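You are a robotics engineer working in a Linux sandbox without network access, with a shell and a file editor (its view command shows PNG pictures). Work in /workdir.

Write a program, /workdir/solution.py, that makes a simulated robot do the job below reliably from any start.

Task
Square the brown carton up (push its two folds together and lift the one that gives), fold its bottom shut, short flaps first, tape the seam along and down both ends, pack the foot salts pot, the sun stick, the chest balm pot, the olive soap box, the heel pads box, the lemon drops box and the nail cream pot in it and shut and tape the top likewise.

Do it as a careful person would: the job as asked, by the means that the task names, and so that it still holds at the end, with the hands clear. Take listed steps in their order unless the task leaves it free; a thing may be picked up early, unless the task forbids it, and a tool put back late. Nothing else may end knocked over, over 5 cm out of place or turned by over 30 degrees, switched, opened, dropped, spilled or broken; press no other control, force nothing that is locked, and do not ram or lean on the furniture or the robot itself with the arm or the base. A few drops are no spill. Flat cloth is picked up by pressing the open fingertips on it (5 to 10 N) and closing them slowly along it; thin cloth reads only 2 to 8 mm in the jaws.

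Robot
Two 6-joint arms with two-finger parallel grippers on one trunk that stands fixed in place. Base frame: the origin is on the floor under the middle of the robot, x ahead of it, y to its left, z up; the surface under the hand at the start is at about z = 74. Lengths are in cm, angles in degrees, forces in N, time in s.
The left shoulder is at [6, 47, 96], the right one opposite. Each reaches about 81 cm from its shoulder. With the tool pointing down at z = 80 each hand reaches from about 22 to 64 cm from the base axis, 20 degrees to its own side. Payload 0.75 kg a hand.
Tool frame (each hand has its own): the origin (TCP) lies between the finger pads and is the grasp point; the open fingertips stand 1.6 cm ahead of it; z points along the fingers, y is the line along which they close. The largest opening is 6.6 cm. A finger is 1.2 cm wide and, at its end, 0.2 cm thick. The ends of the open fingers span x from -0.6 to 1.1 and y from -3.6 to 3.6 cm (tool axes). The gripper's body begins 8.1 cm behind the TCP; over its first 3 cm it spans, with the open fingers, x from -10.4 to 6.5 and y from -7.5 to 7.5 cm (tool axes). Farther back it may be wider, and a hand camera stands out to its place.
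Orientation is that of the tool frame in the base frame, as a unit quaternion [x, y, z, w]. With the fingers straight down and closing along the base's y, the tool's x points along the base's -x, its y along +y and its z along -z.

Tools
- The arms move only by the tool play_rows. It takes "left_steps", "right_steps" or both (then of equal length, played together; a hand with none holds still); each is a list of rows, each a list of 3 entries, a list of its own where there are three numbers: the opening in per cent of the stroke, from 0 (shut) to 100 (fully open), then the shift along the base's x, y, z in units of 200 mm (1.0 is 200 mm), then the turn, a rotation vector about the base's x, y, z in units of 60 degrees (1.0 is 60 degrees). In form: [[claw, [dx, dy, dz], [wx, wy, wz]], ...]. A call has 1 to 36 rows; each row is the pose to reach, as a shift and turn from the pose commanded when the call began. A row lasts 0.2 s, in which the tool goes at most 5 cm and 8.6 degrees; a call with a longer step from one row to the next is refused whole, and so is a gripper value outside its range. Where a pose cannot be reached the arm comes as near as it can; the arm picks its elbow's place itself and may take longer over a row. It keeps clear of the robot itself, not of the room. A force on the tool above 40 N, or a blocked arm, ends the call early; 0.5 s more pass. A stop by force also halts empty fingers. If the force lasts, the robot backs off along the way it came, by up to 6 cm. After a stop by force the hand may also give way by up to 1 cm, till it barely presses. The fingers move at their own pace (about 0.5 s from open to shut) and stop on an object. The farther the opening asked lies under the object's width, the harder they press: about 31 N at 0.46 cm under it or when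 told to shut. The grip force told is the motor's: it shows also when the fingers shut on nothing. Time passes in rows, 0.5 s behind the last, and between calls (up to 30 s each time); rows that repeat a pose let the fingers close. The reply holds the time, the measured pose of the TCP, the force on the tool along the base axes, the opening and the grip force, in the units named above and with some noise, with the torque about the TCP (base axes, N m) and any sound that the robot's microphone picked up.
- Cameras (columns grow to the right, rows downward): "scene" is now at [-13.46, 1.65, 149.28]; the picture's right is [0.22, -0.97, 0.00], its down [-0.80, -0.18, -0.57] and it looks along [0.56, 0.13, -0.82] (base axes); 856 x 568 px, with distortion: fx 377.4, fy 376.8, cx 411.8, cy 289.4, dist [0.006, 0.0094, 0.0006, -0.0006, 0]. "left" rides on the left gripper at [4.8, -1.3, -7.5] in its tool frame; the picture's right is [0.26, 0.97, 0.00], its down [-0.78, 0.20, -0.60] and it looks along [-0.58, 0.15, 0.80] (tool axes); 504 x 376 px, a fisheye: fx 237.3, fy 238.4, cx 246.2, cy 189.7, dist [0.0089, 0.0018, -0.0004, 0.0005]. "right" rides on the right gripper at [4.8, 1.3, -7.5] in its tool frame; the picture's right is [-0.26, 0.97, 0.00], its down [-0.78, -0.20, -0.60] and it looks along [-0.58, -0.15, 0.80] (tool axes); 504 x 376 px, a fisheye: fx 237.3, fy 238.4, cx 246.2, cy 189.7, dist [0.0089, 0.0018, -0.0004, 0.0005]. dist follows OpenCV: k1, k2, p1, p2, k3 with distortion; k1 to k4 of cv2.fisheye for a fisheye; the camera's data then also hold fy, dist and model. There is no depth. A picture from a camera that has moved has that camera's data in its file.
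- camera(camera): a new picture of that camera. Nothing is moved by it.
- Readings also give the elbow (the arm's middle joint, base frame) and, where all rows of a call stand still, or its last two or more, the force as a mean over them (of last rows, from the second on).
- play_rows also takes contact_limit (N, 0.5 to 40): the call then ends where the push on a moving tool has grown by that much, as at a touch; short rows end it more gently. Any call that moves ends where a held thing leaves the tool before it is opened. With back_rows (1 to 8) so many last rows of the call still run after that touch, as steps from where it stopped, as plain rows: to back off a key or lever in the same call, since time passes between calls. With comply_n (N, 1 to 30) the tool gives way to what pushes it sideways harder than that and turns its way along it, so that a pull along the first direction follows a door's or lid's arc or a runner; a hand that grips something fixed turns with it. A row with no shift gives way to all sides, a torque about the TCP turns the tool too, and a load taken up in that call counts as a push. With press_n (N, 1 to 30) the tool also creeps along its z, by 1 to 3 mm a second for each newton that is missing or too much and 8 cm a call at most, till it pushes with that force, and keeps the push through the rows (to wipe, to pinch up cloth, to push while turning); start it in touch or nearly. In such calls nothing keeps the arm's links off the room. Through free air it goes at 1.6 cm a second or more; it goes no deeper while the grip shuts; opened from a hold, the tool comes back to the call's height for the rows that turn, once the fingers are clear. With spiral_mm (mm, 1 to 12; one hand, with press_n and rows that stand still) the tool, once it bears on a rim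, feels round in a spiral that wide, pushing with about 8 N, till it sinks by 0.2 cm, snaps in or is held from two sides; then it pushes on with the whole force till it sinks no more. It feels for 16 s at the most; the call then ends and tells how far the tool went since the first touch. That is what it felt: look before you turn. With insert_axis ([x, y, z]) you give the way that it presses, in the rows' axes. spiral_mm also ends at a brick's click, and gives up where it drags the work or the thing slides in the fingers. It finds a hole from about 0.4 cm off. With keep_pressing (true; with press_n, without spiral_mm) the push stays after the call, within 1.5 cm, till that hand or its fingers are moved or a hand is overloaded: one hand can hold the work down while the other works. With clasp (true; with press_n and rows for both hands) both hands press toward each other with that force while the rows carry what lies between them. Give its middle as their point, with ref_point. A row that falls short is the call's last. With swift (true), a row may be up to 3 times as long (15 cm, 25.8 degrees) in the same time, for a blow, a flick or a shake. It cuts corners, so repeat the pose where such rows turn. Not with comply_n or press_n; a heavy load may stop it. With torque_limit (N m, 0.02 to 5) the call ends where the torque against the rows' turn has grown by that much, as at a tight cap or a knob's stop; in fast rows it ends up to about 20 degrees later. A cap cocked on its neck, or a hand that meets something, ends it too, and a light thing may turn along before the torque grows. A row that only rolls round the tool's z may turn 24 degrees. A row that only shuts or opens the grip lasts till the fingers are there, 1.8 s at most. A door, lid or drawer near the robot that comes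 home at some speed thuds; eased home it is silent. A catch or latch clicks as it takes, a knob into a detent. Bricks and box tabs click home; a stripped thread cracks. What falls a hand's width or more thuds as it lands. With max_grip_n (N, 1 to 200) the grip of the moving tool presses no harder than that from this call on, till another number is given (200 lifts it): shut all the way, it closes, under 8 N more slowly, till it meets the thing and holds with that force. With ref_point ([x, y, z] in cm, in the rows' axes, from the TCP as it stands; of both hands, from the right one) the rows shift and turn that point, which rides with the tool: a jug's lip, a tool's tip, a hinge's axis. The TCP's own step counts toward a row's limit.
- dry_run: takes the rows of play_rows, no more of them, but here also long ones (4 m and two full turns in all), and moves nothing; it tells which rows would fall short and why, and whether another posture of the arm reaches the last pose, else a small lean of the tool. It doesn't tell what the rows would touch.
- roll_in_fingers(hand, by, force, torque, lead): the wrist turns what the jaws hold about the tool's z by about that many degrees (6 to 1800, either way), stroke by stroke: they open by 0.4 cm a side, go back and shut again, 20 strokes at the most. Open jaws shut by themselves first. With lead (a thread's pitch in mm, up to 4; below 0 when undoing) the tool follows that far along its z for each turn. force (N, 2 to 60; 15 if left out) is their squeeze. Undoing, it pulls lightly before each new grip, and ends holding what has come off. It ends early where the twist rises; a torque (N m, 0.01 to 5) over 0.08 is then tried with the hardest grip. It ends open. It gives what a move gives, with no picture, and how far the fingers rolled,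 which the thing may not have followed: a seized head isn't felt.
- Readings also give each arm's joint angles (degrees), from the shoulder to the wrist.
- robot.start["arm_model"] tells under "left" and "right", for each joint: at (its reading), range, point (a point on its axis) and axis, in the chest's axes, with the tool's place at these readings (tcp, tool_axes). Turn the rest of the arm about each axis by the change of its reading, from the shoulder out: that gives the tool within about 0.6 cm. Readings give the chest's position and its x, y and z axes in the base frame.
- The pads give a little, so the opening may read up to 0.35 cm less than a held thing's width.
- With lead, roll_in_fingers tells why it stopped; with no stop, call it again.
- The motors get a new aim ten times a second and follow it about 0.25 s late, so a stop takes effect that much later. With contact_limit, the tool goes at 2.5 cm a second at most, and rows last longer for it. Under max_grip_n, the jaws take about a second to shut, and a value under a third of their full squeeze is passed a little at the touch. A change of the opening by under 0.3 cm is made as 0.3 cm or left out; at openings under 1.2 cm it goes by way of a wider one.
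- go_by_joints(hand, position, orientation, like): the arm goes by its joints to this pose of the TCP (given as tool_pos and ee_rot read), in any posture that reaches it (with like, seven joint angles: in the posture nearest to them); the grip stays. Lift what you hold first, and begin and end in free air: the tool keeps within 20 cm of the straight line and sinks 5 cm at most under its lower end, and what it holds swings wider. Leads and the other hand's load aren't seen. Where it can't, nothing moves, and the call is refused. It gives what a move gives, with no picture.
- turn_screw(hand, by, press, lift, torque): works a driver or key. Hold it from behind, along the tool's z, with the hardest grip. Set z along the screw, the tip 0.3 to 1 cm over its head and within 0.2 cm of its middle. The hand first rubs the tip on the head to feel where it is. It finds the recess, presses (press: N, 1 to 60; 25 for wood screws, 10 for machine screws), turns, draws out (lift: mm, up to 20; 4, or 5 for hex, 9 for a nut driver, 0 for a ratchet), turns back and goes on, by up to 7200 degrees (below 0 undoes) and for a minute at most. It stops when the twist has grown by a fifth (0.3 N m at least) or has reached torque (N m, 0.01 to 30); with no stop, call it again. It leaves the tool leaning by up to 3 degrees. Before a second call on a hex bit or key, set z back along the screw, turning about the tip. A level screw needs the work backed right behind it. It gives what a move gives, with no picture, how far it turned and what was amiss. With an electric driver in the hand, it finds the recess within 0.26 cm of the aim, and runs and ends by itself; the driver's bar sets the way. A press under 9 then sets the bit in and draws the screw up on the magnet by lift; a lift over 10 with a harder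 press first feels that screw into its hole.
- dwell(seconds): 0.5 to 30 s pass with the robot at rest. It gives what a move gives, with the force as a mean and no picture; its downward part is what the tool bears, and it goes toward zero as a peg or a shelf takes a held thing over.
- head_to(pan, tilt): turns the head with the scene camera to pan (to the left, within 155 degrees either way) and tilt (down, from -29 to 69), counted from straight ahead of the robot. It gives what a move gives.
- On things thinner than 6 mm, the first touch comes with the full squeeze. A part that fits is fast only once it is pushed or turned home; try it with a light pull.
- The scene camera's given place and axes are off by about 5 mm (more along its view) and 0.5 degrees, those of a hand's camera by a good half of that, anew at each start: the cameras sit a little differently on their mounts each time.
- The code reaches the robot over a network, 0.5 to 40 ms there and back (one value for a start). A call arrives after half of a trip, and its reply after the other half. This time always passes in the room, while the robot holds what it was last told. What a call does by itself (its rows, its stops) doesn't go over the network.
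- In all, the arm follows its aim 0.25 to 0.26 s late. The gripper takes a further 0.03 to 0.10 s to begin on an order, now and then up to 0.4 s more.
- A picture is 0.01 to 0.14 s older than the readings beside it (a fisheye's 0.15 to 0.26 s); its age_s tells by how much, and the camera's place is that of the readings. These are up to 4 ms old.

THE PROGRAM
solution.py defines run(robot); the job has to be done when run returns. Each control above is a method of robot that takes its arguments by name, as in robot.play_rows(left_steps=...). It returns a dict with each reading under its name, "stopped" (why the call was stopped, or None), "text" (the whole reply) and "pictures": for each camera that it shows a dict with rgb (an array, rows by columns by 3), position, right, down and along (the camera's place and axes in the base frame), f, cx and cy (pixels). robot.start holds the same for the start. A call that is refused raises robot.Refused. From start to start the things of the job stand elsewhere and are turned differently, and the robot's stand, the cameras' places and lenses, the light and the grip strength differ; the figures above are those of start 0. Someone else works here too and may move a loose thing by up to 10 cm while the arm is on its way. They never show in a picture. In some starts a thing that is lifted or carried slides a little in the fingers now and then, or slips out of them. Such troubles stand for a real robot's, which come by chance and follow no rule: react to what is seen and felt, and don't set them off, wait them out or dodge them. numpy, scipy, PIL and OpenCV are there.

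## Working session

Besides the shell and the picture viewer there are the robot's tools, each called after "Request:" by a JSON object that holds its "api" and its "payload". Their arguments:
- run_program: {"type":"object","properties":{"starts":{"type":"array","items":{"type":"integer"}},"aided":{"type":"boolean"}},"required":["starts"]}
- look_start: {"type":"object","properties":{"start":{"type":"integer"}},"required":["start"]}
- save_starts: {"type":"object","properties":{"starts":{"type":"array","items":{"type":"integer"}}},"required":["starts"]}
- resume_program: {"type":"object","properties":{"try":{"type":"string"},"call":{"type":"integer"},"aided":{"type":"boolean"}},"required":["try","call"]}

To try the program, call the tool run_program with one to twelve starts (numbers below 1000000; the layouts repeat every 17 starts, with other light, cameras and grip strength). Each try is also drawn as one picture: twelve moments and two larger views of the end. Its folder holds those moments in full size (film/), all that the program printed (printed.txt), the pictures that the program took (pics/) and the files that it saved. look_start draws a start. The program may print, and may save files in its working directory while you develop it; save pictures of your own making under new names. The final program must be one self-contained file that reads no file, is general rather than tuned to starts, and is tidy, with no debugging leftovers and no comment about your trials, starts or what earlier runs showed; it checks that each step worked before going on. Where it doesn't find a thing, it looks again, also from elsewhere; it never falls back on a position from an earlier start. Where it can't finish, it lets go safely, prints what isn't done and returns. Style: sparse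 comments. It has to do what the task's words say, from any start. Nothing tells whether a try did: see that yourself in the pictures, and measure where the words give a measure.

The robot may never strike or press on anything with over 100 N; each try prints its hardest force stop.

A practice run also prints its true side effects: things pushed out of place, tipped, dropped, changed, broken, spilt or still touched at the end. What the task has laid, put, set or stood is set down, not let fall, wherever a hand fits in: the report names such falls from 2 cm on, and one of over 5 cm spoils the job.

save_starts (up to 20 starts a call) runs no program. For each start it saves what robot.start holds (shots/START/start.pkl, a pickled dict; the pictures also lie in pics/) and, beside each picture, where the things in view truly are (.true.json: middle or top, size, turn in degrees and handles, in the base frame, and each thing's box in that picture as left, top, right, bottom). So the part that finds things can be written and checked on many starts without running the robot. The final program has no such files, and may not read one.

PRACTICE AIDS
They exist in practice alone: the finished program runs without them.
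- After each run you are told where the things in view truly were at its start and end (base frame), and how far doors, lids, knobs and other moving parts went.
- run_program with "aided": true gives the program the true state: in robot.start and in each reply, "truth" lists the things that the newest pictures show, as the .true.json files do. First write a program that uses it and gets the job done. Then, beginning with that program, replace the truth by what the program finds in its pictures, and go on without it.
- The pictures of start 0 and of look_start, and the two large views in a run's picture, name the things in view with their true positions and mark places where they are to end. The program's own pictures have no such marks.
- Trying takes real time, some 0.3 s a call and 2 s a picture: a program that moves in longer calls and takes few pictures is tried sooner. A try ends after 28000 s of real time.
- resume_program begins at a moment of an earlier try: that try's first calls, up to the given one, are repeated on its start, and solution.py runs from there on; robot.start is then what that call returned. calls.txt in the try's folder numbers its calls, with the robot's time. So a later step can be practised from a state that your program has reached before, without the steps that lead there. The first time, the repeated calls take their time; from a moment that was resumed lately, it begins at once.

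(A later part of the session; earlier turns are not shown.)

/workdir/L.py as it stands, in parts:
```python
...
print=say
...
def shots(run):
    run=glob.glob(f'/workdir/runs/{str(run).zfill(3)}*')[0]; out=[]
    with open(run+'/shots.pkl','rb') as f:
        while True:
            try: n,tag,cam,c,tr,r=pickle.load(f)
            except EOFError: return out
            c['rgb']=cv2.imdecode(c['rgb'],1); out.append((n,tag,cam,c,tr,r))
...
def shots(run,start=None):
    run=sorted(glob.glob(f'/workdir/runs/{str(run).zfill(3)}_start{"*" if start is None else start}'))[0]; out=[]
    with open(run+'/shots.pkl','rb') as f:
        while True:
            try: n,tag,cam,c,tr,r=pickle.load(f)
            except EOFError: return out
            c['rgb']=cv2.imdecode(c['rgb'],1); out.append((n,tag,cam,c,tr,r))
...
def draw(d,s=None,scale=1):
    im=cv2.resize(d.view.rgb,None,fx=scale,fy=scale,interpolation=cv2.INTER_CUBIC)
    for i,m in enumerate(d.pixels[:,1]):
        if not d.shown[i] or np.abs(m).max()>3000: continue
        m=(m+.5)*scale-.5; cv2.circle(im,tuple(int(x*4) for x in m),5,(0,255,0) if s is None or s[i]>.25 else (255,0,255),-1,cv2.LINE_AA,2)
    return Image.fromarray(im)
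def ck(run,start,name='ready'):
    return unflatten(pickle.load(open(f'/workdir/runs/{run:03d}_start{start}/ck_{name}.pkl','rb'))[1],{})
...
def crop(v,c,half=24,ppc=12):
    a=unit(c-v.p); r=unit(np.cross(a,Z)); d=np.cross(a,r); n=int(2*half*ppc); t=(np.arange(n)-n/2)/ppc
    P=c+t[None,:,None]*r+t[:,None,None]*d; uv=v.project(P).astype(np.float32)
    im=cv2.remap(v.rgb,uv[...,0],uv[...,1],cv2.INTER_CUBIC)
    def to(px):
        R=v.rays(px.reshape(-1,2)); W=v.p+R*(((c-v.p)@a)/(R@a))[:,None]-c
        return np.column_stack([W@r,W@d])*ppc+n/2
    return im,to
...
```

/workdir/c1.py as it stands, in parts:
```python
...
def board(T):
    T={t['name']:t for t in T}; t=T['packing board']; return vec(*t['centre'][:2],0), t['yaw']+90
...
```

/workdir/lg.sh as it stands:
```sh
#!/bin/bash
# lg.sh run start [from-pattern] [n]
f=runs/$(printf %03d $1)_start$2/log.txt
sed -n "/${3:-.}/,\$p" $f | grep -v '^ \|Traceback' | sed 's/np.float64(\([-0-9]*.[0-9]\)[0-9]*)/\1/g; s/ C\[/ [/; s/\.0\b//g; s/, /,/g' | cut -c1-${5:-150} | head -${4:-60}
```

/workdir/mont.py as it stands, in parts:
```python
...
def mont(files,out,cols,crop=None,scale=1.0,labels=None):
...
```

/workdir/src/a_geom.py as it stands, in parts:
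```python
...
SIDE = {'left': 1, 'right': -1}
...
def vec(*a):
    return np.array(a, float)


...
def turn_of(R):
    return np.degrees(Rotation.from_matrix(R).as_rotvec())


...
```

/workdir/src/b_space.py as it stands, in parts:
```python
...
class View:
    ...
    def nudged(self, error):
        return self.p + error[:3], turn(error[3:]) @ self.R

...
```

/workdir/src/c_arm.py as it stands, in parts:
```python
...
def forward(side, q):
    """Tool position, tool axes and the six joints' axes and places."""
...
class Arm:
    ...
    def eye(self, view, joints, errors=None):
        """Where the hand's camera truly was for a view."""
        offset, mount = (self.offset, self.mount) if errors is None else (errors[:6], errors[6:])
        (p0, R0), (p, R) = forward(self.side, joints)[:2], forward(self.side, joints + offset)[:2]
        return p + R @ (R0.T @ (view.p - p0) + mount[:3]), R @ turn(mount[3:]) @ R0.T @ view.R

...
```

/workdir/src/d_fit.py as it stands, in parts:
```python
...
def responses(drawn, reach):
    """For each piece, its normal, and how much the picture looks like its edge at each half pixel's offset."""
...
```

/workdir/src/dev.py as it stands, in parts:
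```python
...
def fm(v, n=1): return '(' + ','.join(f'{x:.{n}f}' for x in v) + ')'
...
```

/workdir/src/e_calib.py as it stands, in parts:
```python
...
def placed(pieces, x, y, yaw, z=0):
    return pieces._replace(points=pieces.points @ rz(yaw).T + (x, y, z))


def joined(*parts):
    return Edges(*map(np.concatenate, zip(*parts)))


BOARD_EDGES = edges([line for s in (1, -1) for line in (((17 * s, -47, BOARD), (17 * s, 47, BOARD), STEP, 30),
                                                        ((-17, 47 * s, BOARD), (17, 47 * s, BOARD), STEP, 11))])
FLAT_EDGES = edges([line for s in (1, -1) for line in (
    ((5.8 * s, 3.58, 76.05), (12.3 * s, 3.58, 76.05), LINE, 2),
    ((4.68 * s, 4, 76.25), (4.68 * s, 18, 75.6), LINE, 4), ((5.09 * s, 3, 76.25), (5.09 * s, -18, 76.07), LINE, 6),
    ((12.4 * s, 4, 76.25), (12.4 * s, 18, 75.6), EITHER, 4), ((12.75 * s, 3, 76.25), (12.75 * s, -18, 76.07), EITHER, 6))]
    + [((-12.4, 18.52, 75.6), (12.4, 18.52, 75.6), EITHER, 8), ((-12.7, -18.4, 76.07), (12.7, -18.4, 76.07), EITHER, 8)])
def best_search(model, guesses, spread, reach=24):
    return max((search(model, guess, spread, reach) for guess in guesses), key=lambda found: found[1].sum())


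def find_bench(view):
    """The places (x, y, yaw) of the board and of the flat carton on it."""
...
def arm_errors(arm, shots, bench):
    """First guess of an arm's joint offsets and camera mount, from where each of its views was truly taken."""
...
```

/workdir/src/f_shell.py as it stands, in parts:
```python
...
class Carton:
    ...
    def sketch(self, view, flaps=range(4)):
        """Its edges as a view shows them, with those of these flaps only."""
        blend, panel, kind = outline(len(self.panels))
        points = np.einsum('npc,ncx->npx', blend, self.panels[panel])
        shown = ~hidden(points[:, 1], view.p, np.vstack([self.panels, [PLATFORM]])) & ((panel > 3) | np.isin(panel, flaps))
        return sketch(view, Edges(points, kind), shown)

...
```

```bash
cd /workdir && ./lg.sh 113 19 "its top" 60 150 | tail -42; cat src/f_items.py
```

```text
gun [ 38.78 -45.14   0.89] [ 38.78 -45.08  -0.2 ]
4271 ready read(-0.2,-17.9,1) true(-1,-18.2,-0.3) lean8 side-2 droop38 box(0.6,0.2) bt=90 ft=90 lt=90
hold [-0.05 -0.02 -0.33] [-0.    3.43  0.41]
steepest 68
4275 (-14.5,-4.2,15) read(0.2,-14.3,-4.1) true(0.7,-15.1,-5.5) lean16 side1 droop37 box(0.6,0.2) bt=90 ft=90 lt=90
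4279 (-11.8,-3,15,9) read(-0,-10.1,-3.3) true(0.7,-12.6,-4.6) lean17 side1 droop38 box(0.6,0.2) bt=90 ft=90 lt=90 rip
4281 (-12.5,1,15,3) read(-0.1,-11.4,0.9) true(0.8,-12.6,-0.6) lean16 side1 droop38 box(0.6,0.2) bt=90 ft=90 lt=90 snap rip
4283 (-3,1.8,30,3,8) read(0.3,-2.4,2) true(1.4,-6.8,1.8) lean41 side3 droop39 box(0.6,0.3) bt=90 ft=90 lt=90 rip rip
4286 (12.6,1.5,48,3,8) read(0.4,14.3,1.2) true(1.4,10,1.8) lean55 side3 droop38 box(0.5,0.3) bt=90 ft=90 lt=90 rip rip rip rip rip
4288 (14.6,-1.6,68) read(1,14.9,-0.5) true(1.5,12.6,-1.5) lean68 side1 droop37 box(0.5,0.3) bt=90 ft=90 lt=90
4290 (12.2,-3.5,68,-9,3) read(0.9,13.3,-2.5) true(1,12.6,-5.4) lean61 side2 droop36 box(0.6,0.2) bt=90 ft=90 lt=90 rip snap rip
4292 (14,-2.5,38) read(0.6,14.2,-1.4) true(0.2,15,-4.2) lean31 side0 droop35 box(0.6,0.2) bt=90 ft=90 lt=90 snap
4294 (17,7,25) read(0.5,16.8,7.5) true(0.7,17.5,5) lean20 side1 droop36 box(0.6,0.2) bt=90 ft=90 lt=90
4296 (-18,1,8) read(-0.3,-18.1,1.1) true(0.3,-18.1,-0.7) lean7 side1 droop38 box(0.6,0.2) bt=90 ft=90 lt=90
4309 seen (41.9,-10.3,43.7,-0.4,90,90,90,90) 76 | a=89 bt=90 ft=90 lt=90 rb=90 rt=90 [46.3,-6.8,80.1] y-47 t90
[False] [1 1 1 1 1 1 1 0 0 0 0 1 1]
4323 lowered l(-0,0.1,-0.1)o0 r(0.2,0.1,-0.2)o6.6 a=89 bt=90 ft=90 lt=90 rt=90 [46.3,-6.8,80.1] y-47 t90
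4325 down l(-0,0.1,-0.2)o0 r(0.2,0.2,-0.2)o6.6 a=89 bt=90 ft=90 lt=90 rt=90 [46.3,-6.8,80.1] y-47 t90
4329 seen (41.4,-13.5,44.4,-0.4,90,90,90,90) 46 | a=89 bt=90 ft=90 lt=90 rt=90 [46.3,-6.8,80.1] y-47 t90
gapes -1.1260167680895727
gun [ 37.62 -44.78   2.03] [ 38.51 -45.08   0.63]
4342 ready read(-0.2,-17.8,0.8) true(-2.2,-19.2,-0.5) lean7 side-5 droop35 box(0.6,1.4) bb=90 bt=90 ft=90
hold [-0.1  -0.04 -0.67] [-0.    5.46  0.39]
steepest 68
4345 (-14.5,-4.2,15) read(0.1,-14.7,-4.1) true(0.8,-16.7,-5.4) lean16 side1 droop36 box(0.6,1.4) bb=90 bt=90 ft=90
4348 (-11.8,-3,15,9) read(-0.2,-9.3,-4) true(0.7,-12.9,-5.4) lean16 side1 droop36 box(0.6,1.4) bb=90 bt=90 ft=90 rip
4350 (-12.5,1,15,3) read(-0.1,-10.5,0.3) true(0.8,-12.8,-1.3) lean13 side1 droop36 box(0.6,1.4) bb=90 bt=90 ft=90 snap rip
4352 (-3,1.8,30,3,8) read(-2.7,-6.7,-0.3) true(-2.2,-12.6,-0.2) lean44 side-5 droop35 box(0.6,1.4) bb=90 bt=90 ft=90 rip
4355 (12.6,1.5,48,3,8) read(-2.5,13.5,-0.7) true(-2.1,4.6,1.8) lean63 side-4 droop32 box(-0,3.3) bb=90 bt=90 ft=90 snap
4357 (14.6,-1.6,68) read(-1.2,13.1,0.5) true(-2.6,6.7,1.9) lean82 side-7 droop27 box(-0,3.3) bb=90 bt=90 ft=90
4359 (12.2,-3.9,68,-9,3) read(-1.5,6.7,-1.5) true(-4.2,0.6,2.3) lean92 side-14 droop23 box(-0,3.3) bb=90 bt=90 ft=90
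4361 (12.2,-4.1,68,-9,5) read(-1.7,6.8,-2.4) true(-4.7,0.7,2.2) lean93 side-16 droop21 box(-0,3.3) bb=90 bt=90 ft=90
4363 (14,-2.3,38) read(-1.6,11.3,-1.4) true(-7.7,3.4,2.2) lean64 side-21 droop12 box(-0,3.3) bb=90 bt=90 ft=90
4365 (14,-2.3,30) read(-2.1,13.4,-3.2) true(-12.8,11,-0.8) lean34 side-37 droop-2 box(-0.1,3.3) bb=90 bt=90 ft=90
4367 (17,7,25) read(-1.9,16.9,5.4) true(-12.4,14.3,7.7) lean28 side-36 droop-2 box(-0.1,3.3) bb=90 bt=90 ft=90
4369 (-18,1,8) read(0.7,-17.7,1.3) true(-9.8,-20.6,3.2) lean8 side-33 droop-2 box(-0.1,3.3) bb=90 bt=90 ft=90
4382 seen (40,-9.4,42.4,-0.4,90,90,90,90) 73 | a=89 bb=90 bt=90 ft=90 lt=90 rt=90 [44.5,-5.9,80.1] y-48 t90
[False,False] [1 0 1 1 1 1 0 0 0 0 0 0 1]
4395 lowered l(0.1,0,-0.2)o0 r(-0.1,0.2,-0.4)o6.6 a=89 bt=90 ft=90 lt=90 rt=90 [44.5,-5.9,80.1] y-48 t90
4397 down l(0,-0,-0.2)o0 r(-0.1,0.2,-0.4)o6.6 a=89 bt=90 ft=90 lt=90 rt=90 [44.5,-5.9,80.1] y-48 t90
4401 seen (38.5,-11.7,43.2,-0.4,90,90,90,90) 46 | a=89 bt=90 ft=90 lt=90 rt=90 [44.5,-5.9,80.1] y-48 t90
gapes 0.18791213881819546


# ---------------------------------------------------------------- finding the goods

HUES = {'blue': [(-.65, -.75), (-.9, -.95), (-1.15, -1.1)], 'purple': [(-.03, -.7), (.1, -.9), (.28, -1.2)],
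        'pink': [(.38, -.4), (.6, -.55), (.42, -.66)], 'green': [(-.36, .33), (-.55, .3)],
        'yellow': [(.05, .75), (-.05, 1.05), (.15, 1.1)], 'orange': [(.65, .65), (.5, .5), (.7, .85)],
        'red': [(.65, -.15), (1, -.05), (1.4, .1)], 'white': [(-.2, -.3)],
        'grey': [(-.39, -.45)], 'wood': [(0, 0), (.1, .03), (-.1, -.08), (.25, .18)]}
GAUDY = {'blue', 'purple', 'pink', 'green', 'yellow'}


def hue_maps(view, wood):
    """How far each pixel has each hue; wood is the board's own tone for this camera."""
    tone = view.tone - wood
    like = {name: np.max([np.exp(-((tone[..., 1] - a) ** 2 + (tone[..., 2] - b) ** 2) / .035) for a, b in hues], 0)
            for name, hues in HUES.items()}
    bright = np.clip((tone[..., 0] - .25) / .15, 0, 1)
    like['white'], like['grey'] = like['white'] + like['grey'] * bright, like['grey'] * (1 - bright)
    shaded = np.clip(-tone[..., 0] / .15, 0, 1) * np.clip((-.05 - tone[..., 1] - tone[..., 2]) / .08, 0, 1)
    like['white'], like['wood'] = like['white'] + .6 * like['wood'] * shaded, like['wood'] * (1 - .6 * shaded)
    total = sum(like.values()) + 1e-3
    return {name: (share / total).astype(np.float32) for name, share in like.items()}


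def wood_tone(views, board):
    spots = np.array([(x, y, BOARD) for x in range(-12, 17, 2) for y in range(-44, 45, 2) if abs(y) > 19])
    spots = spots @ rz(board[2]).T + (*board[:2], 0)
    return np.median(np.vstack([sample(view.tone, view.project(spots))[sample(view.clear, view.project(spots)) > 0]
                                for view in views]), 0)


def sample(image, pixels, outside=0):
    flat = pixels.reshape(-1, 2).astype(np.float32)
    grid = np.resize(flat, (len(flat) // 1000 + 1, 1000, 2))
    values = cv2.remap(image, grid, None, cv2.INTER_LINEAR, borderValue=(outside,) * 3)
    return values.reshape(-1, *image.shape[2:])[:len(flat)].reshape(*pixels.shape[:-1], *image.shape[2:])


class Item:
    """A pot or a box. It is painted in bands, each (up to this share of its height, its hues)."""

    def __init__(self, name, size, mark, *bands):
        self.name, self.mark, self.round = name, mark, len(size) == 2
        self.size = vec(size[0], *size[-2:])
        self.centre = self.axes = self.lost_at = None
        self.views, self.known = [], False
        angles = np.arange(12) * 30
        ring = np.column_stack([cos(angles), sin(angles)]) if self.round else vec((1, 1), (-1, 1), (-1, -1), (1, -1))
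        n = len(ring)
        self.corners = np.vstack([np.column_stack([ring, np.full(n, z)]) for z in (-1, 1)]) * self.size / 2
        one, following = np.eye(2 * n), np.roll(np.arange(n), -1)
        low, high = one[:n], one[n:]
        across, ups = ((.5,), (.08, .25, .42, .58, .75, .92)) if self.round else ((.12, .5, .88), (.08, .3, .5, .7, .92))
        spots = [((1 - u) * ((1 - t) * low[i] + t * low[k]) + u * ((1 - t) * high[i] + t * high[k]), i, u)
                 for i, k in enumerate(following) for t in across for u in ups]
        spots += [(r * cap[i] + (1 - r) * cap.mean(0), n + u, u) for u, cap in enumerate((low, high))
                  for i in range(0, n, n // 4) for r in (.3, .8)]
        self.spots, self.spot_face, heights = map(np.array, zip(*spots))
        self.spot_band = np.searchsorted([band[0] for band in bands], heights)
        self.hues = [band[1:] for band in bands]
        rims = [(i, k, i, n) for i, k in enumerate(following)] + [(n + i, n + k, i, n + 1) for i, k in enumerate(following)]
        self.rims = np.array(rims + [(k, n + k, i, k) for i, k in enumerate(following)])
        sides = np.cross(self.corners[following] - self.corners[:n], Z) * self.size[2]
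        cap = self.size[0] * self.size[1] * (.75 if self.round else 1)
        self.faces = np.vstack([sides, -cap * Z, cap * Z])
        self.face_middles = np.vstack([(self.corners[:n] + self.corners[n + following]) / 2, np.outer((-.5, .5), self.size * Z)])

    @property
    def tilt(self):
        return math.degrees(math.acos(min(1, abs(self.axes[2, 2]))))

    def lose(self, near):
        self.views, self.known, self.lost_at = [], False, vec(*near[:2], 77)

    def block(self):
        return Block(self.centre, self.axes, self.size / 2 * ((.9, .9, 1) if self.round else 1))

    def blocks(self):
        """Its shape more closely than the one block tells it."""
        if not self.round:
            return [self.block()]
        return [Block(self.centre, self.axes @ rz(spin), self.size / 2 * (.93, .54, 1)) for spin in (0, 60, 120)]

    def held(self, tool, hold):
        """The item as it would be with the tool at that pose."""
        moved = copy.copy(self)
        moved.axes = tool.R @ hold.R.T
        moved.centre, moved.views = tool.p - moved.axes @ hold.p, []
        return moved

    def likeness(self, view, centres, axes, outline=True):
        """How well each of these poses explains a view: about 1 for the colour, and as much for the outline."""
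        pixels = view.project(centres[:, None] + self.corners @ axes.transpose(0, 2, 1))
        eye = np.einsum('hi,hij->hj', view.p - centres, axes)
        distance = np.linalg.norm(eye, axis=1)
        facing = ((eye[:, None] - self.face_middles) * self.faces).sum(2) / distance[:, None]
        area = facing.clip(0)[:, self.spot_face] / np.bincount(self.spot_face)[self.spot_face]
        at, painted = self.spots @ pixels, np.zeros(area.shape)
        for i, hues in enumerate(self.hues):
            painted[:, self.spot_band == i] = sample(view.hue(hues), at[:, self.spot_band == i], UNSEEN)
        nearness = distance.mean() / distance
        score = ((2 * painted - .9) * area).sum(1) * nearness ** 2 / (self.size[0] * self.size[2])
        if not outline:
            return score
        a, b = pixels[:, self.rims[:, 0]], pixels[:, self.rims[:, 1]]
        length = np.linalg.norm(b - a, axis=2) + 1e-6
        nx, ny = np.moveaxis((b - a)[..., ::-1] * (1, -1) / length[..., None], -1, 0)[..., None]
        length = length * (facing[:, self.rims[:, 2]] * facing[:, self.rims[:, 3]] < 0)
        along = a[:, :, None] + (b - a)[:, :, None] * vec(.12, .38, .62, .88)[:, None]
        xx, xy, yy = np.moveaxis(sample(view.slopes, along), -1, 0)
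        edge = np.sqrt((xx * nx * nx + 2 * xy * nx * ny + yy * ny * ny).clip(0))
        usual = 2 * (self.size[0] + self.size[2]) * view.focal[0] / distance.mean()
        return score + ((2 * edge / (edge + .07) - .5).mean(2) * length).sum(1) / usual

    def shows_in(self, view):
        return self.likeness(view, self.centre[None], self.axes[None])[0] > .5

    def posed(self, x, floor):
        """Poses from rows of (x, y, spin, tilt about x, tilt about y, lift), and how far either end is off the floor."""
        axes = (Rotation.from_rotvec(np.radians(x[:, 3:6] * (1, 1, 0))) * Rotation.from_euler('z', x[:, 2:3], True)).as_matrix()
        corners = self.corners @ axes.transpose(0, 2, 1) + x[:, None, :3] * (1, 1, 0)
        ends = (floor(corners) - corners[..., 2]).reshape(len(x), 2, -1).max(2)
        return np.column_stack([x[:, :2], ends.max(1) + x[:, 5]]), axes, np.ptp(ends, axis=1)

    def best_pose(self, views, floor, crowd, spread, rounds):
        rng = np.random.default_rng(0)
        for i in range(rounds):
            centres, axes, unborne = self.posed(crowd, floor)
            score = sum(self.likeness(view, centres, axes) for view in views) / len(views) - .2 * crowd[:, 5] ** 2
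            if spread[3]:
                score -= .05 * unborne.clip(0, 3) + .05
            order = np.argsort(-score)[:16]
            best, top = crowd[order], score[order[0]]
            crowd = np.vstack([best, best[(16 * rng.random(150) ** 1.5).astype(int)] + rng.normal(0, spread * .75 ** i, (150, 6))])
        return top, best[0]

    def fit(self, views, floor, near, within=2.5):
        """Takes the pose round a place that suits the views best, standing or toppled, and returns how well it does."""
        rng = np.random.default_rng(1)
        spin = 0 if self.round else 1
        crowd = np.column_stack([near[:2] + rng.uniform(-within, within, (1400, 2)), spin * rng.uniform(0, 180, 1400),
                                 np.zeros((1400, 3))])
        crowd[::2, 3] = 180
        standing = self.best_pose(views, floor, crowd[:600], vec(.6, .6, 15 * spin, 0, 0, 0), 9)
        heading, tilt = rng.uniform(0, 360, 1400), np.minimum(rng.uniform(15, 130, 1400), 90)
        crowd[:, 3:5] = np.column_stack([-sin(heading), cos(heading)]) * tilt[:, None]
        crowd[:, 2] = spin * (heading + 90 * rng.integers(0, 2, 1400))
        toppled = self.best_pose(views, floor, crowd, vec(.6, .6, 10 * spin, 10, 10, .15), 13)
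        score, x = toppled if toppled[0] > standing[0] and np.hypot(*toppled[1][3:5]) > 12 else standing
        self.centre, self.axes = (part[0] for part in self.posed(x[None], floor)[:2])
        return score

    def adjust(self, views, spread, about):
        """Shifts and turns it, in the axes of a pose and about that, to suit the views; returns how well the last one does."""
        rng = np.random.default_rng(0)
        crowd = np.vstack([np.zeros(6), rng.normal(0, spread, (600, 6))])
        for i in range(9):
            turns = Rotation.from_rotvec(np.radians(crowd[:, 3:] @ about.R.T)).as_matrix()
            centres, axes = about.p + turns @ (self.centre - about.p) + crowd[:, :3] @ about.R.T, turns @ self.axes
            scores = [self.likeness(view, centres, axes) for view in views]
            order = np.argsort(((crowd / (spread + 1e-9)) ** 2).sum(1) * .01 - sum(scores))[:16]
            best = crowd[order]
            crowd = np.vstack([best, best[(16 * rng.random(150) ** 1.5).astype(int)] + rng.normal(0, spread * .6 * .7 ** i, (150, 6))])
        self.centre, self.axes = centres[order[0]], axes[order[0]]
        return scores[-1][order[0]]

    def track(self, view):
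        """Corrects the pose a little by a view from close by; says whether the item is still there."""
        was, upright = Pose(self.centre, np.eye(3)), self.tilt < 1
        spread = vec(.5, .5, .15, 0, 0, 0 if self.round else 5) if upright else vec(.5, .5, .3, 3, 3, 3)
        score = self.adjust(self.views[-1:] * (not upright) + [view], spread, was)  #D self.score = score
        return score > .35 and math.dist(was.p, self.centre) < 1.6

    def hold_seen(self, view, tool, hold):
        """How it sits in the fingers, as the hand's own camera shows it. A swivel has to show clearly to count."""
        straight, swivelled = self.held(tool, hold), self.held(tool, hold)
        scores = straight.adjust([view], vec(.6, .05, .5, 0, 0, 0), tool), swivelled.adjust([view], vec(.6, .05, .5, 0, 25, 0), tool)
        held = swivelled if scores[1] > scores[0] + .2 else straight  #D self.score = max(scores)
        return hold._replace(p=(tool.p - held.centre) @ held.axes, R=held.axes.T @ tool.R) if max(scores) > .6 else hold

    def likely_places(self, view, floor, count=3):
        spots = np.array([(x, y, 77.5) for x in np.arange(20, 78, 1.5) for y in np.arange(-66, 66, 1.5)])
        marked = sample(cv2.blur(view.shares[self.mark] * view.clear, (21, 21)), view.project(spots))
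        spots, marked = spots[marked > .005], marked[marked > .005]
        places = []
        if len(spots):
            rests = ((0, 0, 0, 0), (90, 0, 0, 0), (90, 0, 70, 0), (0, 90, 0, 0), (0, -90, 0, 0), (90, 0, -90, 0))
            poses = [self.posed(np.column_stack([spots[:, :2], np.tile(rest, (len(spots), 1))]), floor) for rest in rests]
            scores = np.max([self.likeness(view, *pose[:2], outline=False) for pose in poses], 0) + 6 * marked.clip(0, .08)
            for spot in spots[np.argsort(-scores)]:
                if len(places) < count and all(np.linalg.norm(spot - place) > 5 for place in places):
                    places.append(spot)
        return places

    def balls(self):
        """The item as balls, in its own frame."""
        width, thickness, height = self.size
        return np.array([(x, 0, z, thickness / 2) for x in {(thickness - width) / 2, (width - thickness) / 2}
                         for z in np.linspace(thickness - height, height - thickness, 3).clip(-9, 9) / 2])

    def holds(self):
        """Ways to hold it, by their pitch from its top; each has its worth, and the tool's poses in the item's frame."""
        reach = self.size[2] / 2
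        for pitch, depth, past in itertools.product(range(-180, 180, 15), {1.2, 2, min(3, reach)}, (1, .3)):
            if past < 1 and not 25 < abs(pitch) < 155:
                continue
            for end in (1, -1) if 70 < abs(pitch) < 110 else (np.sign(cos(pitch)),):
                turns = [rz(spin) @ ry(pitch) @ DOWN for spin in range(0, 360, 15 if self.round else 90)]
                yield pitch, min(depth, 2.2) / 2 + past - abs(wrap(pitch, 180)) / 90, [
                    tip_at(end * (reach - depth) * Z + past * R[:, 2], R, min(STROKE, self.width(R) + 3)) for R in turns]

    def width(self, R):
        return self.size[0] if self.round else np.abs(R[:, 1]) @ self.size


def goods():
    return [Item('foot salts pot', (4.6, 7.5), 'purple', (1, 'purple')),
            Item('sun stick', (3.6, 7.8), 'orange', (.6, 'orange'), (1, 'white')),
            Item('chest balm pot', (5, 4.2), 'blue', (1, 'blue')),
            Item('olive soap box', (5, 3, 7.5), 'green', (1, 'green')),
            Item('heel pads box', (5, 2.8, 7), 'red', (.2, 'red'), (1, 'white', 'red')),
            Item('lemon drops box', (4.5, 3.2, 6), 'yellow', (.35, 'yellow', 'green'), (.95, 'yellow'), (1, 'yellow', 'green')),
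            Item('nail cream pot', (4.2, 5), 'pink', (1, 'pink'))]
```

```bash
cd /workdir && sed -n 1,75p src/b_space.py | grep -n "class View" ; sed -n '/^class View/,/^def /p' src/b_space.py; python - <<'EOF'
from L import *
S=shots(113,19)
print([(s[0],s[2]) for s in S if 250<s[0]<266 or 4300<s[0]<4331 or 112<s[0]<128])
ns=[119,126,256,260,264,4307,4308,4309]
T=[s for s in S if s[0] in ns or (252<s[0]<264)][:8]
mont([Image.fromarray(s[3]['rgb']).resize((504,376)) for s in T],'/workdir/v/a.png',3,labels=[f'{s[0]} {s[2]} {s[1]}' for s in T])
EOF
```

```text
class View:
    def __init__(self, picture, wood=None):
        self.rgb, self.wood, self.hues = picture['rgb'], wood, {}
        self.p = vec(*picture['position'])
        self.R = upright(np.column_stack([picture[k] for k in ('right', 'down', 'along')]))
        self.focal = vec(picture['f'], picture['fy'])
        self.middle = vec(picture['cx'], picture['cy'])
        self.dist = vec(*picture['dist'])
        self.fisheye = picture['model'] == 'fisheye'
        level = np.log(cv2.GaussianBlur(self.rgb.astype(np.float32), (0, 0), .7) + 12)
        red, green, blue = np.moveaxis(level, -1, 0)
        self.tone = np.dstack([level.mean(2), 2 * (red - green), 1.5 * (green - blue)])
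        greenish = self.tone[..., 2] - self.tone[..., 1] > .45
        dark = (self.rgb.max(2) < .36 * np.percentile(self.rgb.max(2), 90)) & ~greenish
        self.clear = 1 - cv2.dilate(cv2.morphologyEx(dark.astype(np.uint8), cv2.MORPH_OPEN, disc(5)), disc(3))

    def slopes(self):
        dx, dy = (cv2.Sobel(self.tone, cv2.CV_32F, *order, scale=1 / 8) * self.clear[..., None] for order in ((1, 0), (0, 1)))
        return np.dstack([(dx * dx).sum(2), (dx * dy).sum(2), (dy * dy).sum(2)])

    def shares(self):
        return hue_maps(self, self.wood)

    def hue(self, names):
        """How far each pixel has one of these hues; where something else is in front, that is left open."""
        if names not in self.hues:
            share = sum(self.shares[name] for name in names) + UNSEEN * sum(self.shares[name] for name in GAUDY - set(names))
            self.hues[names] = np.where(self.clear, share, np.float32(UNSEEN))
        return self.hues[names]

    def hide(self, *blocks):
        for block in blocks:
            corners = block.centre + (CUBE * block.half) @ block.axes.T
            if ((corners - self.p) @ self.R[:, 2] > 1).all():
                cv2.fillConvexPoly(self.clear, cv2.convexHull(self.project(corners).astype(np.int32)), 0)

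    def nudged(self, error):
        return self.p + error[:3], turn(error[3:]) @ self.R

    def project(self, points, eye=None):
        p, R = eye or (self.p, self.R)
        x, y, z = np.moveaxis((np.asarray(points, float) - p) @ R, -1, 0)
        k = self.dist
        if self.fisheye:
            r = np.hypot(x, y) + 1e-9
            t = np.arctan2(r, z)
            s = t * (1 + t ** 2 * (k[0] + t ** 2 * (k[1] + t ** 2 * (k[2] + t ** 2 * k[3])))) / r
            u, v = x * s, y * s
        else:
            x, y = x / np.maximum(z, 1e-3), y / np.maximum(z, 1e-3)
            r2 = np.minimum(x * x + y * y, 4)
            s = 1 + r2 * (k[0] + r2 * (k[1] + r2 * k[4]))
            u = x * s + 2 * k[2] * x * y + k[3] * (r2 + 2 * x * x)
            v = y * s + k[2] * (r2 + 2 * y * y) + 2 * k[3] * x * y
        return np.stack([u, v], -1) * self.focal + self.middle

    def rays(self, pixels):
        K = np.array([[self.focal[0], 0, self.middle[0]], [0, self.focal[1], self.middle[1]], [0, 0, 1]])
        undo = cv2.fisheye.undistortPoints if self.fisheye else cv2.undistortPoints
        flat = undo(np.asarray(pixels, float).reshape(-1, 1, 2), K, self.dist)[:, 0]
        return np.column_stack([flat, np.ones(len(flat))]) @ self.R.T

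    def on_level(self, pixels, z):
        d = self.rays(pixels)
        return self.p + d * ((z - self.p[2]) / d[:, 2:])
[(114, 'right'), (119, 'right'), (126, 'right'), (258, 'scene'), (261, 'right'), (264, 'right'), (4307, 'scene'), (4308, 'left'), (4309, 'right'), (4310, 'scene'), (4313, 'left'), (4316, 'right'), (4323, 'scene'), (4325, 'scene'), (4328, 'scene'), (4329, 'right')]
```

View /workdir/v/a.png

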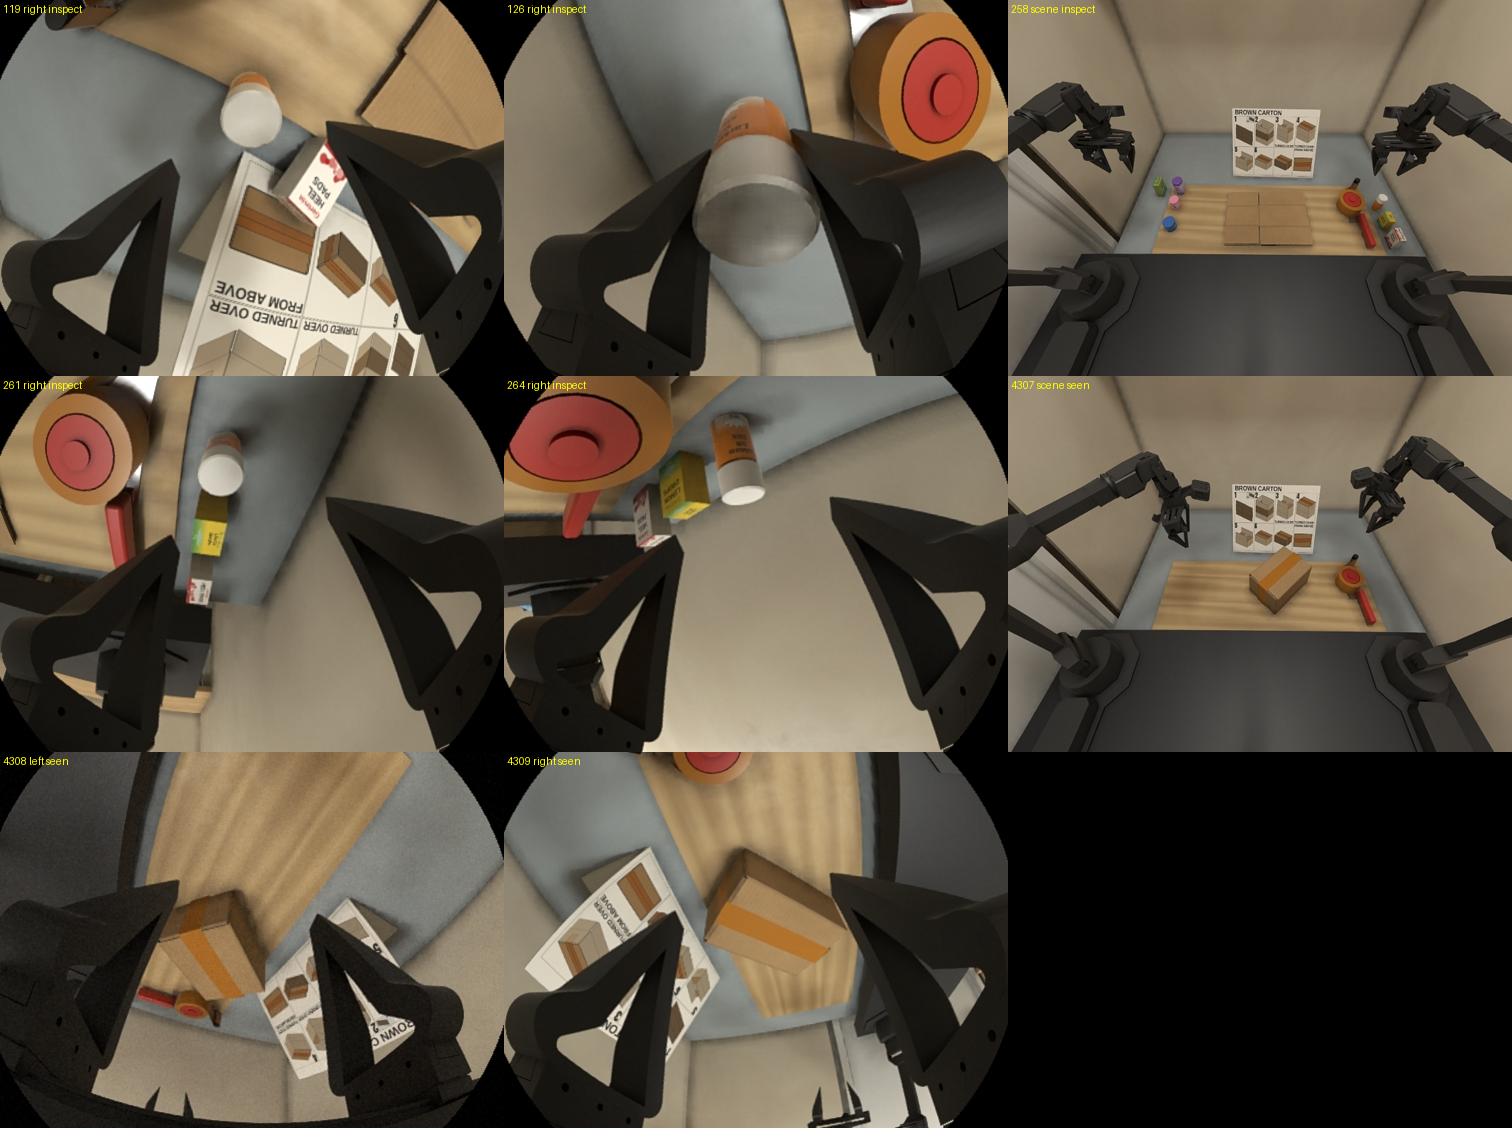

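```bash
cd /workdir && sed -n '/^def trueview/,$p' L.py; cat > c62.py <<'EOF'
from L import *
import sys,glob
for d in sorted(sum((glob.glob(f'runs/{r}_start*') for r in sys.argv[1:]),[])):
    run,st=int(d[5:8]),int(d.split('start')[1])
    try: j=ck(run,st,'s1')
    except Exception: continue
    S=shots(run,st)[:15]; b=j.body
    pieces=joined(placed(BOARD_EDGES,*j.board),placed(FLAT_EDGES,*j.flat)); out=[]
    for s in S:
        v=View(s[3])
        if s[2]=='scene': v.p,v.R=v.nudged(b.head)
        else:
            a=b.arms[s[2]]; v.p,v.R=a.eye(v,np.delete(vec(*s[5][s[2]+'_joint angles']),2))
        dr=sketch(v,pieces); t=responses(dr,4)[1]; off=np.arange(-4,4.1,.5)
        out.append((t*np.exp(-off**2/2)).max(1).sum())
    T={t['name']:t for t in S[0][4]}; c=T['packing board']['centre']
    print(f'{run}.{st}',fm(out,0),'L',fm(b.left.offset),'R',fm(b.right.offset),'H',fm(b.head),'B',fm(j.board[:2]-c[:2]))
EOF
python c62.py 109 113
```

```text
def trueview(j,s):
    v=View(s[3]); cam=s[2]
    v.p,v.R=v.nudged(j.body.head) if cam=='scene' else j.body.arms[cam].eye(v,np.delete(vec(*s[5][cam+'_joint angles']),2)); return v
import json
def truth(st):
    T={}
    for f in sorted(glob.glob(f'/workdir/shots/{st%17}/pics/*.true.json')):
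        for t in json.load(open(f))['things']: T[t['name']]=t
    return T
def calibrated(st):
    from fake import Fake
    j=Job(Fake()); b=j.body; j.board,j.flat,b.head,A=pickle.load(open(f'/workdir/runs/063_start{st}/cal.pkl','rb'))
    for h,(o,m) in A.items(): b.arms[h].offset,b.arms[h].mount=o,m
    return j
def crop(v,c,half=24,ppc=12):
    a=unit(c-v.p); r=unit(np.cross(a,Z)); d=np.cross(a,r); n=int(2*half*ppc); t=(np.arange(n)-n/2)/ppc
    P=c+t[None,:,None]*r+t[:,None,None]*d; uv=v.project(P).astype(np.float32)
    im=cv2.remap(v.rgb,uv[...,0],uv[...,1],cv2.INTER_CUBIC)
    def to(px):
        R=v.rays(px.reshape(-1,2)); W=v.p+R*(((c-v.p)@a)/(R@a))[:,None]-c
        return np.column_stack([W@r,W@d])*ppc+n/2
    return im,to
def sheet(run,start,tags=None,ck_=None,c=None,cols=4,half=22,ppc=8,cam=None,out='v/a.png'):
    S=[s for s in shots(run,start) if (tags is None or s[0] in tags or s[1] in tags) and (cam is None or s[2]==cam)]
    n=int(2*half*ppc)
    ims=[Image.fromarray(crop(View(s[3]),vec(*(c or (37,-6,86))),half,ppc)[0]) if s[2]=='scene' else Image.fromarray(s[3]['rgb']).resize((n,n*3//4)) for s in S]
    mont(ims,out,cols,labels=[f'{s[0]} {s[1]}' for s in S])
def over(c,v,half=20,ppc=12,centre=None):
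    im,to=crop(v,c.centre if centre is None else centre,half,ppc); d=c.sketch(v); sc=responses(d,2)[1][:,2:7].max(1)
    for p,sh,s in zip(d.pixels,d.shown,sc):
        if sh:
            m=to(p[1])[0]; cv2.circle(im,(int(m[0]*4),int(m[1]*4)),7,(0,255,0) if s>.25 else (255,0,255),-1,cv2.LINE_AA,2)
    return Image.fromarray(im)
def why(j,arm,way,but=('carton',)):
    out=[]; blocks=j.body.obstacles(*but)
    for q in arm.postures(way[1],-30):
        (B,a),(A,b)=arm.follow(q,way[:1]),arm.follow(q,way[2:]); Q=np.array(B[::-1]+A)
        g=[gap(padded(arm.balls(p,way[1].grip)),blocks) for p in Q]
        out.append(f'room{min(a,b):.0f} gap{min(g):.1f}@{np.argmin(g)}/{len(Q)} lo{fm(Q.min(0),0)} hi{fm(Q.max(0),0)}')
    return ' || '.join(out)
def forces(run,st):
    F=[]
    with open(f'/workdir/runs/{run:03d}_start{st}/forces.pkl','rb') as f:
        while True:
            try: F.append(pickle.load(f))
            except EOFError: return FTraceback (most recent call last):
  File "/workdir/c62.py", line 16, in <module>
    T={t['name']:t for t in S[0][4]}; c=T['packing board']['centre']
                                        ~^^^^^^^^^^^^^^^^^
KeyError: 'packing board'
```

```bash
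cd /workdir && sed -i "s/T={t\['name'\]:t for t in S\[0\]\[4\]}; c=T\['packing board'\]\['centre'\]/c=truth(st).get('packing board',{'centre':[0,0]})['centre']/" c62.py && python c62.py 109 113 | sed 's/-0\.0/0/g; s/0\./\./g'
```

```text
109.0 (91,69,56,76,63,58,58,57,65,54,69,59,57,59,49) L (-.7,0,0,1.7,-1.2,-1.5) R (-.4,-.1,-.5,1.6,-1.2,2.7) H (1.0,-.1,-.1,.1,-.3,-.3) B (.5,.0)
109.13 (76,54,54,63,47,51,54,49,55,54,69,47,51,54,54) L (-1.3,-.2,.2,.2,1.3,-1.4) R (.2,0,-.3,2.1,-2.6,-.8) H (.1,.4,.4,.1,.2,.4) B (.5,.5)
109.16 (94,68,56,73,60,55,59,53,66,48,62,66,54,62,54) L (-.7,.2,-.6,2.0,.6,1.0) R (.7,.2,.0,-2.8,-.4,3.1) H (.1,-.7,.0,-.2,.1,.3) B (.1,-.1)
109.7 (95,63,56,67,58,55,56,54,63,48,63,50,46,57,50) L (.3,.0,-.3,.4,-.9,-.6) R (.9,.4,-.2,-4.7,.5,3.0) H (.7,-.3,.7,.2,-.3,.2) B (.0,-.1)
109.8 (92,61,52,70,61,55,60,49,68,53,75,60,59,60,55) L (-.4,-.2,-.1,1.2,-1.1,1.6) R (-.2,.0,-.1,.5,-1.8,.4) H (.3,-.1,1.4,-.2,.3,0) B (.7,0)
109.9 (92,61,46,59,59,57,55,50,66,54,70,61,58,62,56) L (1.5,-.1,-.1,-2.0,-3.0,-2.7) R (-.7,.3,-.8,-.6,1.8,-.1) H (.3,-.1,.5,.0,.4,-1.1) B (.4,-.5)
113.11 (76,48,57,66,42,48,49,45,49,50,59,37,43,53,56) L (-.7,-.2,.3,.7,2.8,1.4) R (1.1,.2,-.2,-2.3,1.1,-2.3) H (-.2,-.5,.3,0,.3,-.6) B (-.6,.1)
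113.18 (70,47,46,65,46,50,50,49,64,59,70,46,51,57,56) L (-.9,-.4,.2,4.2,-2.1,-8.8) R (-1.5,-.5,.5,1.4,.9,6.1) H (-.5,.0,.2,.2,-.3,-1.1) B (.3,-.5)
113.19 (66,63,64,68,46,48,52,54,59,45,58,37,43,59,54) L (-1.0,-.2,.5,1.6,2.3,-1.0) R (3.0,.2,.1,-7.7,-.5,1.3) H (-.6,.7,.6,-.5,0,.7) B (-.4,.3)
113.20 (95,67,56,70,51,54,59,53,64,52,74,61,54,62,55) L (-.5,-.4,.3,.4,1.2,8.6) R (.4,-.1,.3,-.9,-.5,-.2) H (-.1,-.6,1.2,-.3,.1,.9) B (-.1,.3)
113.21 (93,64,52,69,63,57,59,55,62,49,67,59,55,57,55) L (-.2,-.3,.3,.8,1.0,1.7) R (.3,-.4,.6,-1.7,1.2,-1.9) H (-.1,.0,.6,.1,-.2,0) B (-.6,-.1)
113.9 (92,62,47,59,59,57,55,49,65,54,70,61,58,62,57) L (1.6,-.1,-.1,-2.0,-3.0,-2.7) R (-.7,.3,-.8,-.6,1.8,-.1) H (.3,-.1,.5,.0,.3,-1.0) B (.3,-.5)
```

```bash
cd /workdir && cat > c63.py <<'EOF'
from L import *
import sys
from fake import Fake
def load(run,st):
    S=shots(run,st)[:15]; sh={s:[] for s in SIDE}
    for s in S[1:]: sh[s[2]].append((View(s[3]),np.delete(vec(*s[5][s[2]+'_joint angles']),2)))
    return View(S[0][3]),sh
if __name__=='__main__':
    run,st=map(int,sys.argv[1:3]); scene,sh=load(run,st); j=ck(run,st,'s1'); arm=j.body.arms[sys.argv[3]]
    board,flat=find_bench(scene); print(fm(board),fm(flat),'final',fm(j.board),fm(j.flat))
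    for name,bench in (('first',joined(placed(BOARD_EDGES,*board),placed(FLAT_EDGES,*flat))),('final',joined(placed(BOARD_EDGES,*j.board),placed(FLAT_EDGES,*j.flat)))):
        print(name,fm(arm_errors(arm,sh[arm.side],bench)))
        for view,joints in sh[arm.side]:
            roll = forward(arm.side, joints)[1][:, 2]
            e,score=best_search(lambda x:[sketch(view,bench,eye=view.nudged(x))],[np.r_[0,0,0,roll*a] for a in (0,-8,8)],(1,1,1,3,3,3),30)
            a=arm.eye(view,joints); b=view.nudged(e)
            print(' ',f'{score.sum():.0f}',fm(e),'resid',fm(a[0]-b[0]),fm(turn_of(a[1]@b[1].T)))
    ims=[]
    for view,joints in sh[arm.side]:
        view.p,view.R=arm.eye(view,joints); d=sketch(view,bench); ims.append(draw(d,responses(d,2)[1][:,2:7].max(1)))
    scene.p,scene.R=scene.nudged(j.body.head); d=sketch(scene,bench); ims.append(draw(d,responses(d,2)[1][:,2:7].max(1)).crop((170,170,674,546)))
    mont(ims,'v/a.png',3)
EOF
python c63.py 113 19 right
```

```text
(37.1,-6.7,-0.3) (36.6,-7.4,-0.3) final (37.1,-6.2,0.7) (37.1,-6.5,0.8)
first (1.8,-0.3,0.6,-7.3,-0.8,0.8,-0.2,0.2,-0.2,-0.1,0.4,-0.0)
  30 (-0.7,0.0,1.5,-5.8,-2.5,3.1) resid (-0.8,1.1,-3.6) (-1.3,1.7,2.0)
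  30 (-0.2,-0.4,0.9,-4.9,-1.7,1.6) resid (-1.9,2.2,-3.1) (-2.4,1.1,3.7)
  48 (-3.6,1.0,-1.8,-3.6,-4.0,6.5) resid (1.4,0.9,0.9) (-0.6,1.9,1.1)
  39 (-1.5,-0.3,-1.0,-1.9,-8.9,1.6) resid (1.0,0.5,0.4) (0.1,1.4,0.9)
  41 (-0.9,0.4,-0.5,-0.3,-8.6,3.9) resid (0.8,0.5,0.8) (-0.0,1.4,0.9)
  52 (-3.2,0.6,0.2,-0.4,-9.8,3.2) resid (1.2,0.7,0.8) (0.2,2.1,0.9)
  48 (-2.1,-0.2,0.0,-6.9,-5.5,2.0) resid (1.8,1.1,-0.4) (0.0,2.1,1.3)
final (3.0,0.3,0.1,-7.6,-0.5,1.2,-0.2,-0.2,0.3,-0.1,0.2,0.0)
  61 (-1.4,1.4,-1.9,-7.3,-0.8,5.3) resid (-0.1,-0.2,-0.1) (0.2,-0.1,-0.0)
  32 (-2.2,-0.4,1.1,-3.3,-4.3,0.8) resid (0.1,2.1,-3.3) (-4.0,3.6,4.3)
  59 (-2.3,1.8,-1.0,-4.0,-2.4,7.6) resid (0.1,0.1,0.0) (-0.0,0.3,0.0)
  41 (-0.7,0.5,-0.6,-2.0,-7.7,2.5) resid (0.2,-0.2,0.0) (0.3,0.2,0.0)
  45 (-0.1,1.1,0.3,-0.6,-7.3,4.8) resid (0.0,-0.2,0.1) (0.4,0.2,0.0)
  59 (-2.0,1.4,0.9,-0.2,-7.8,4.0) resid (-0.0,-0.1,0.1) (0.1,0.1,0.1)
  55 (-0.4,1.0,-0.3,-7.0,-3.6,3.4) resid (0.1,-0.1,-0.1) (0.2,0.2,0.1)
```

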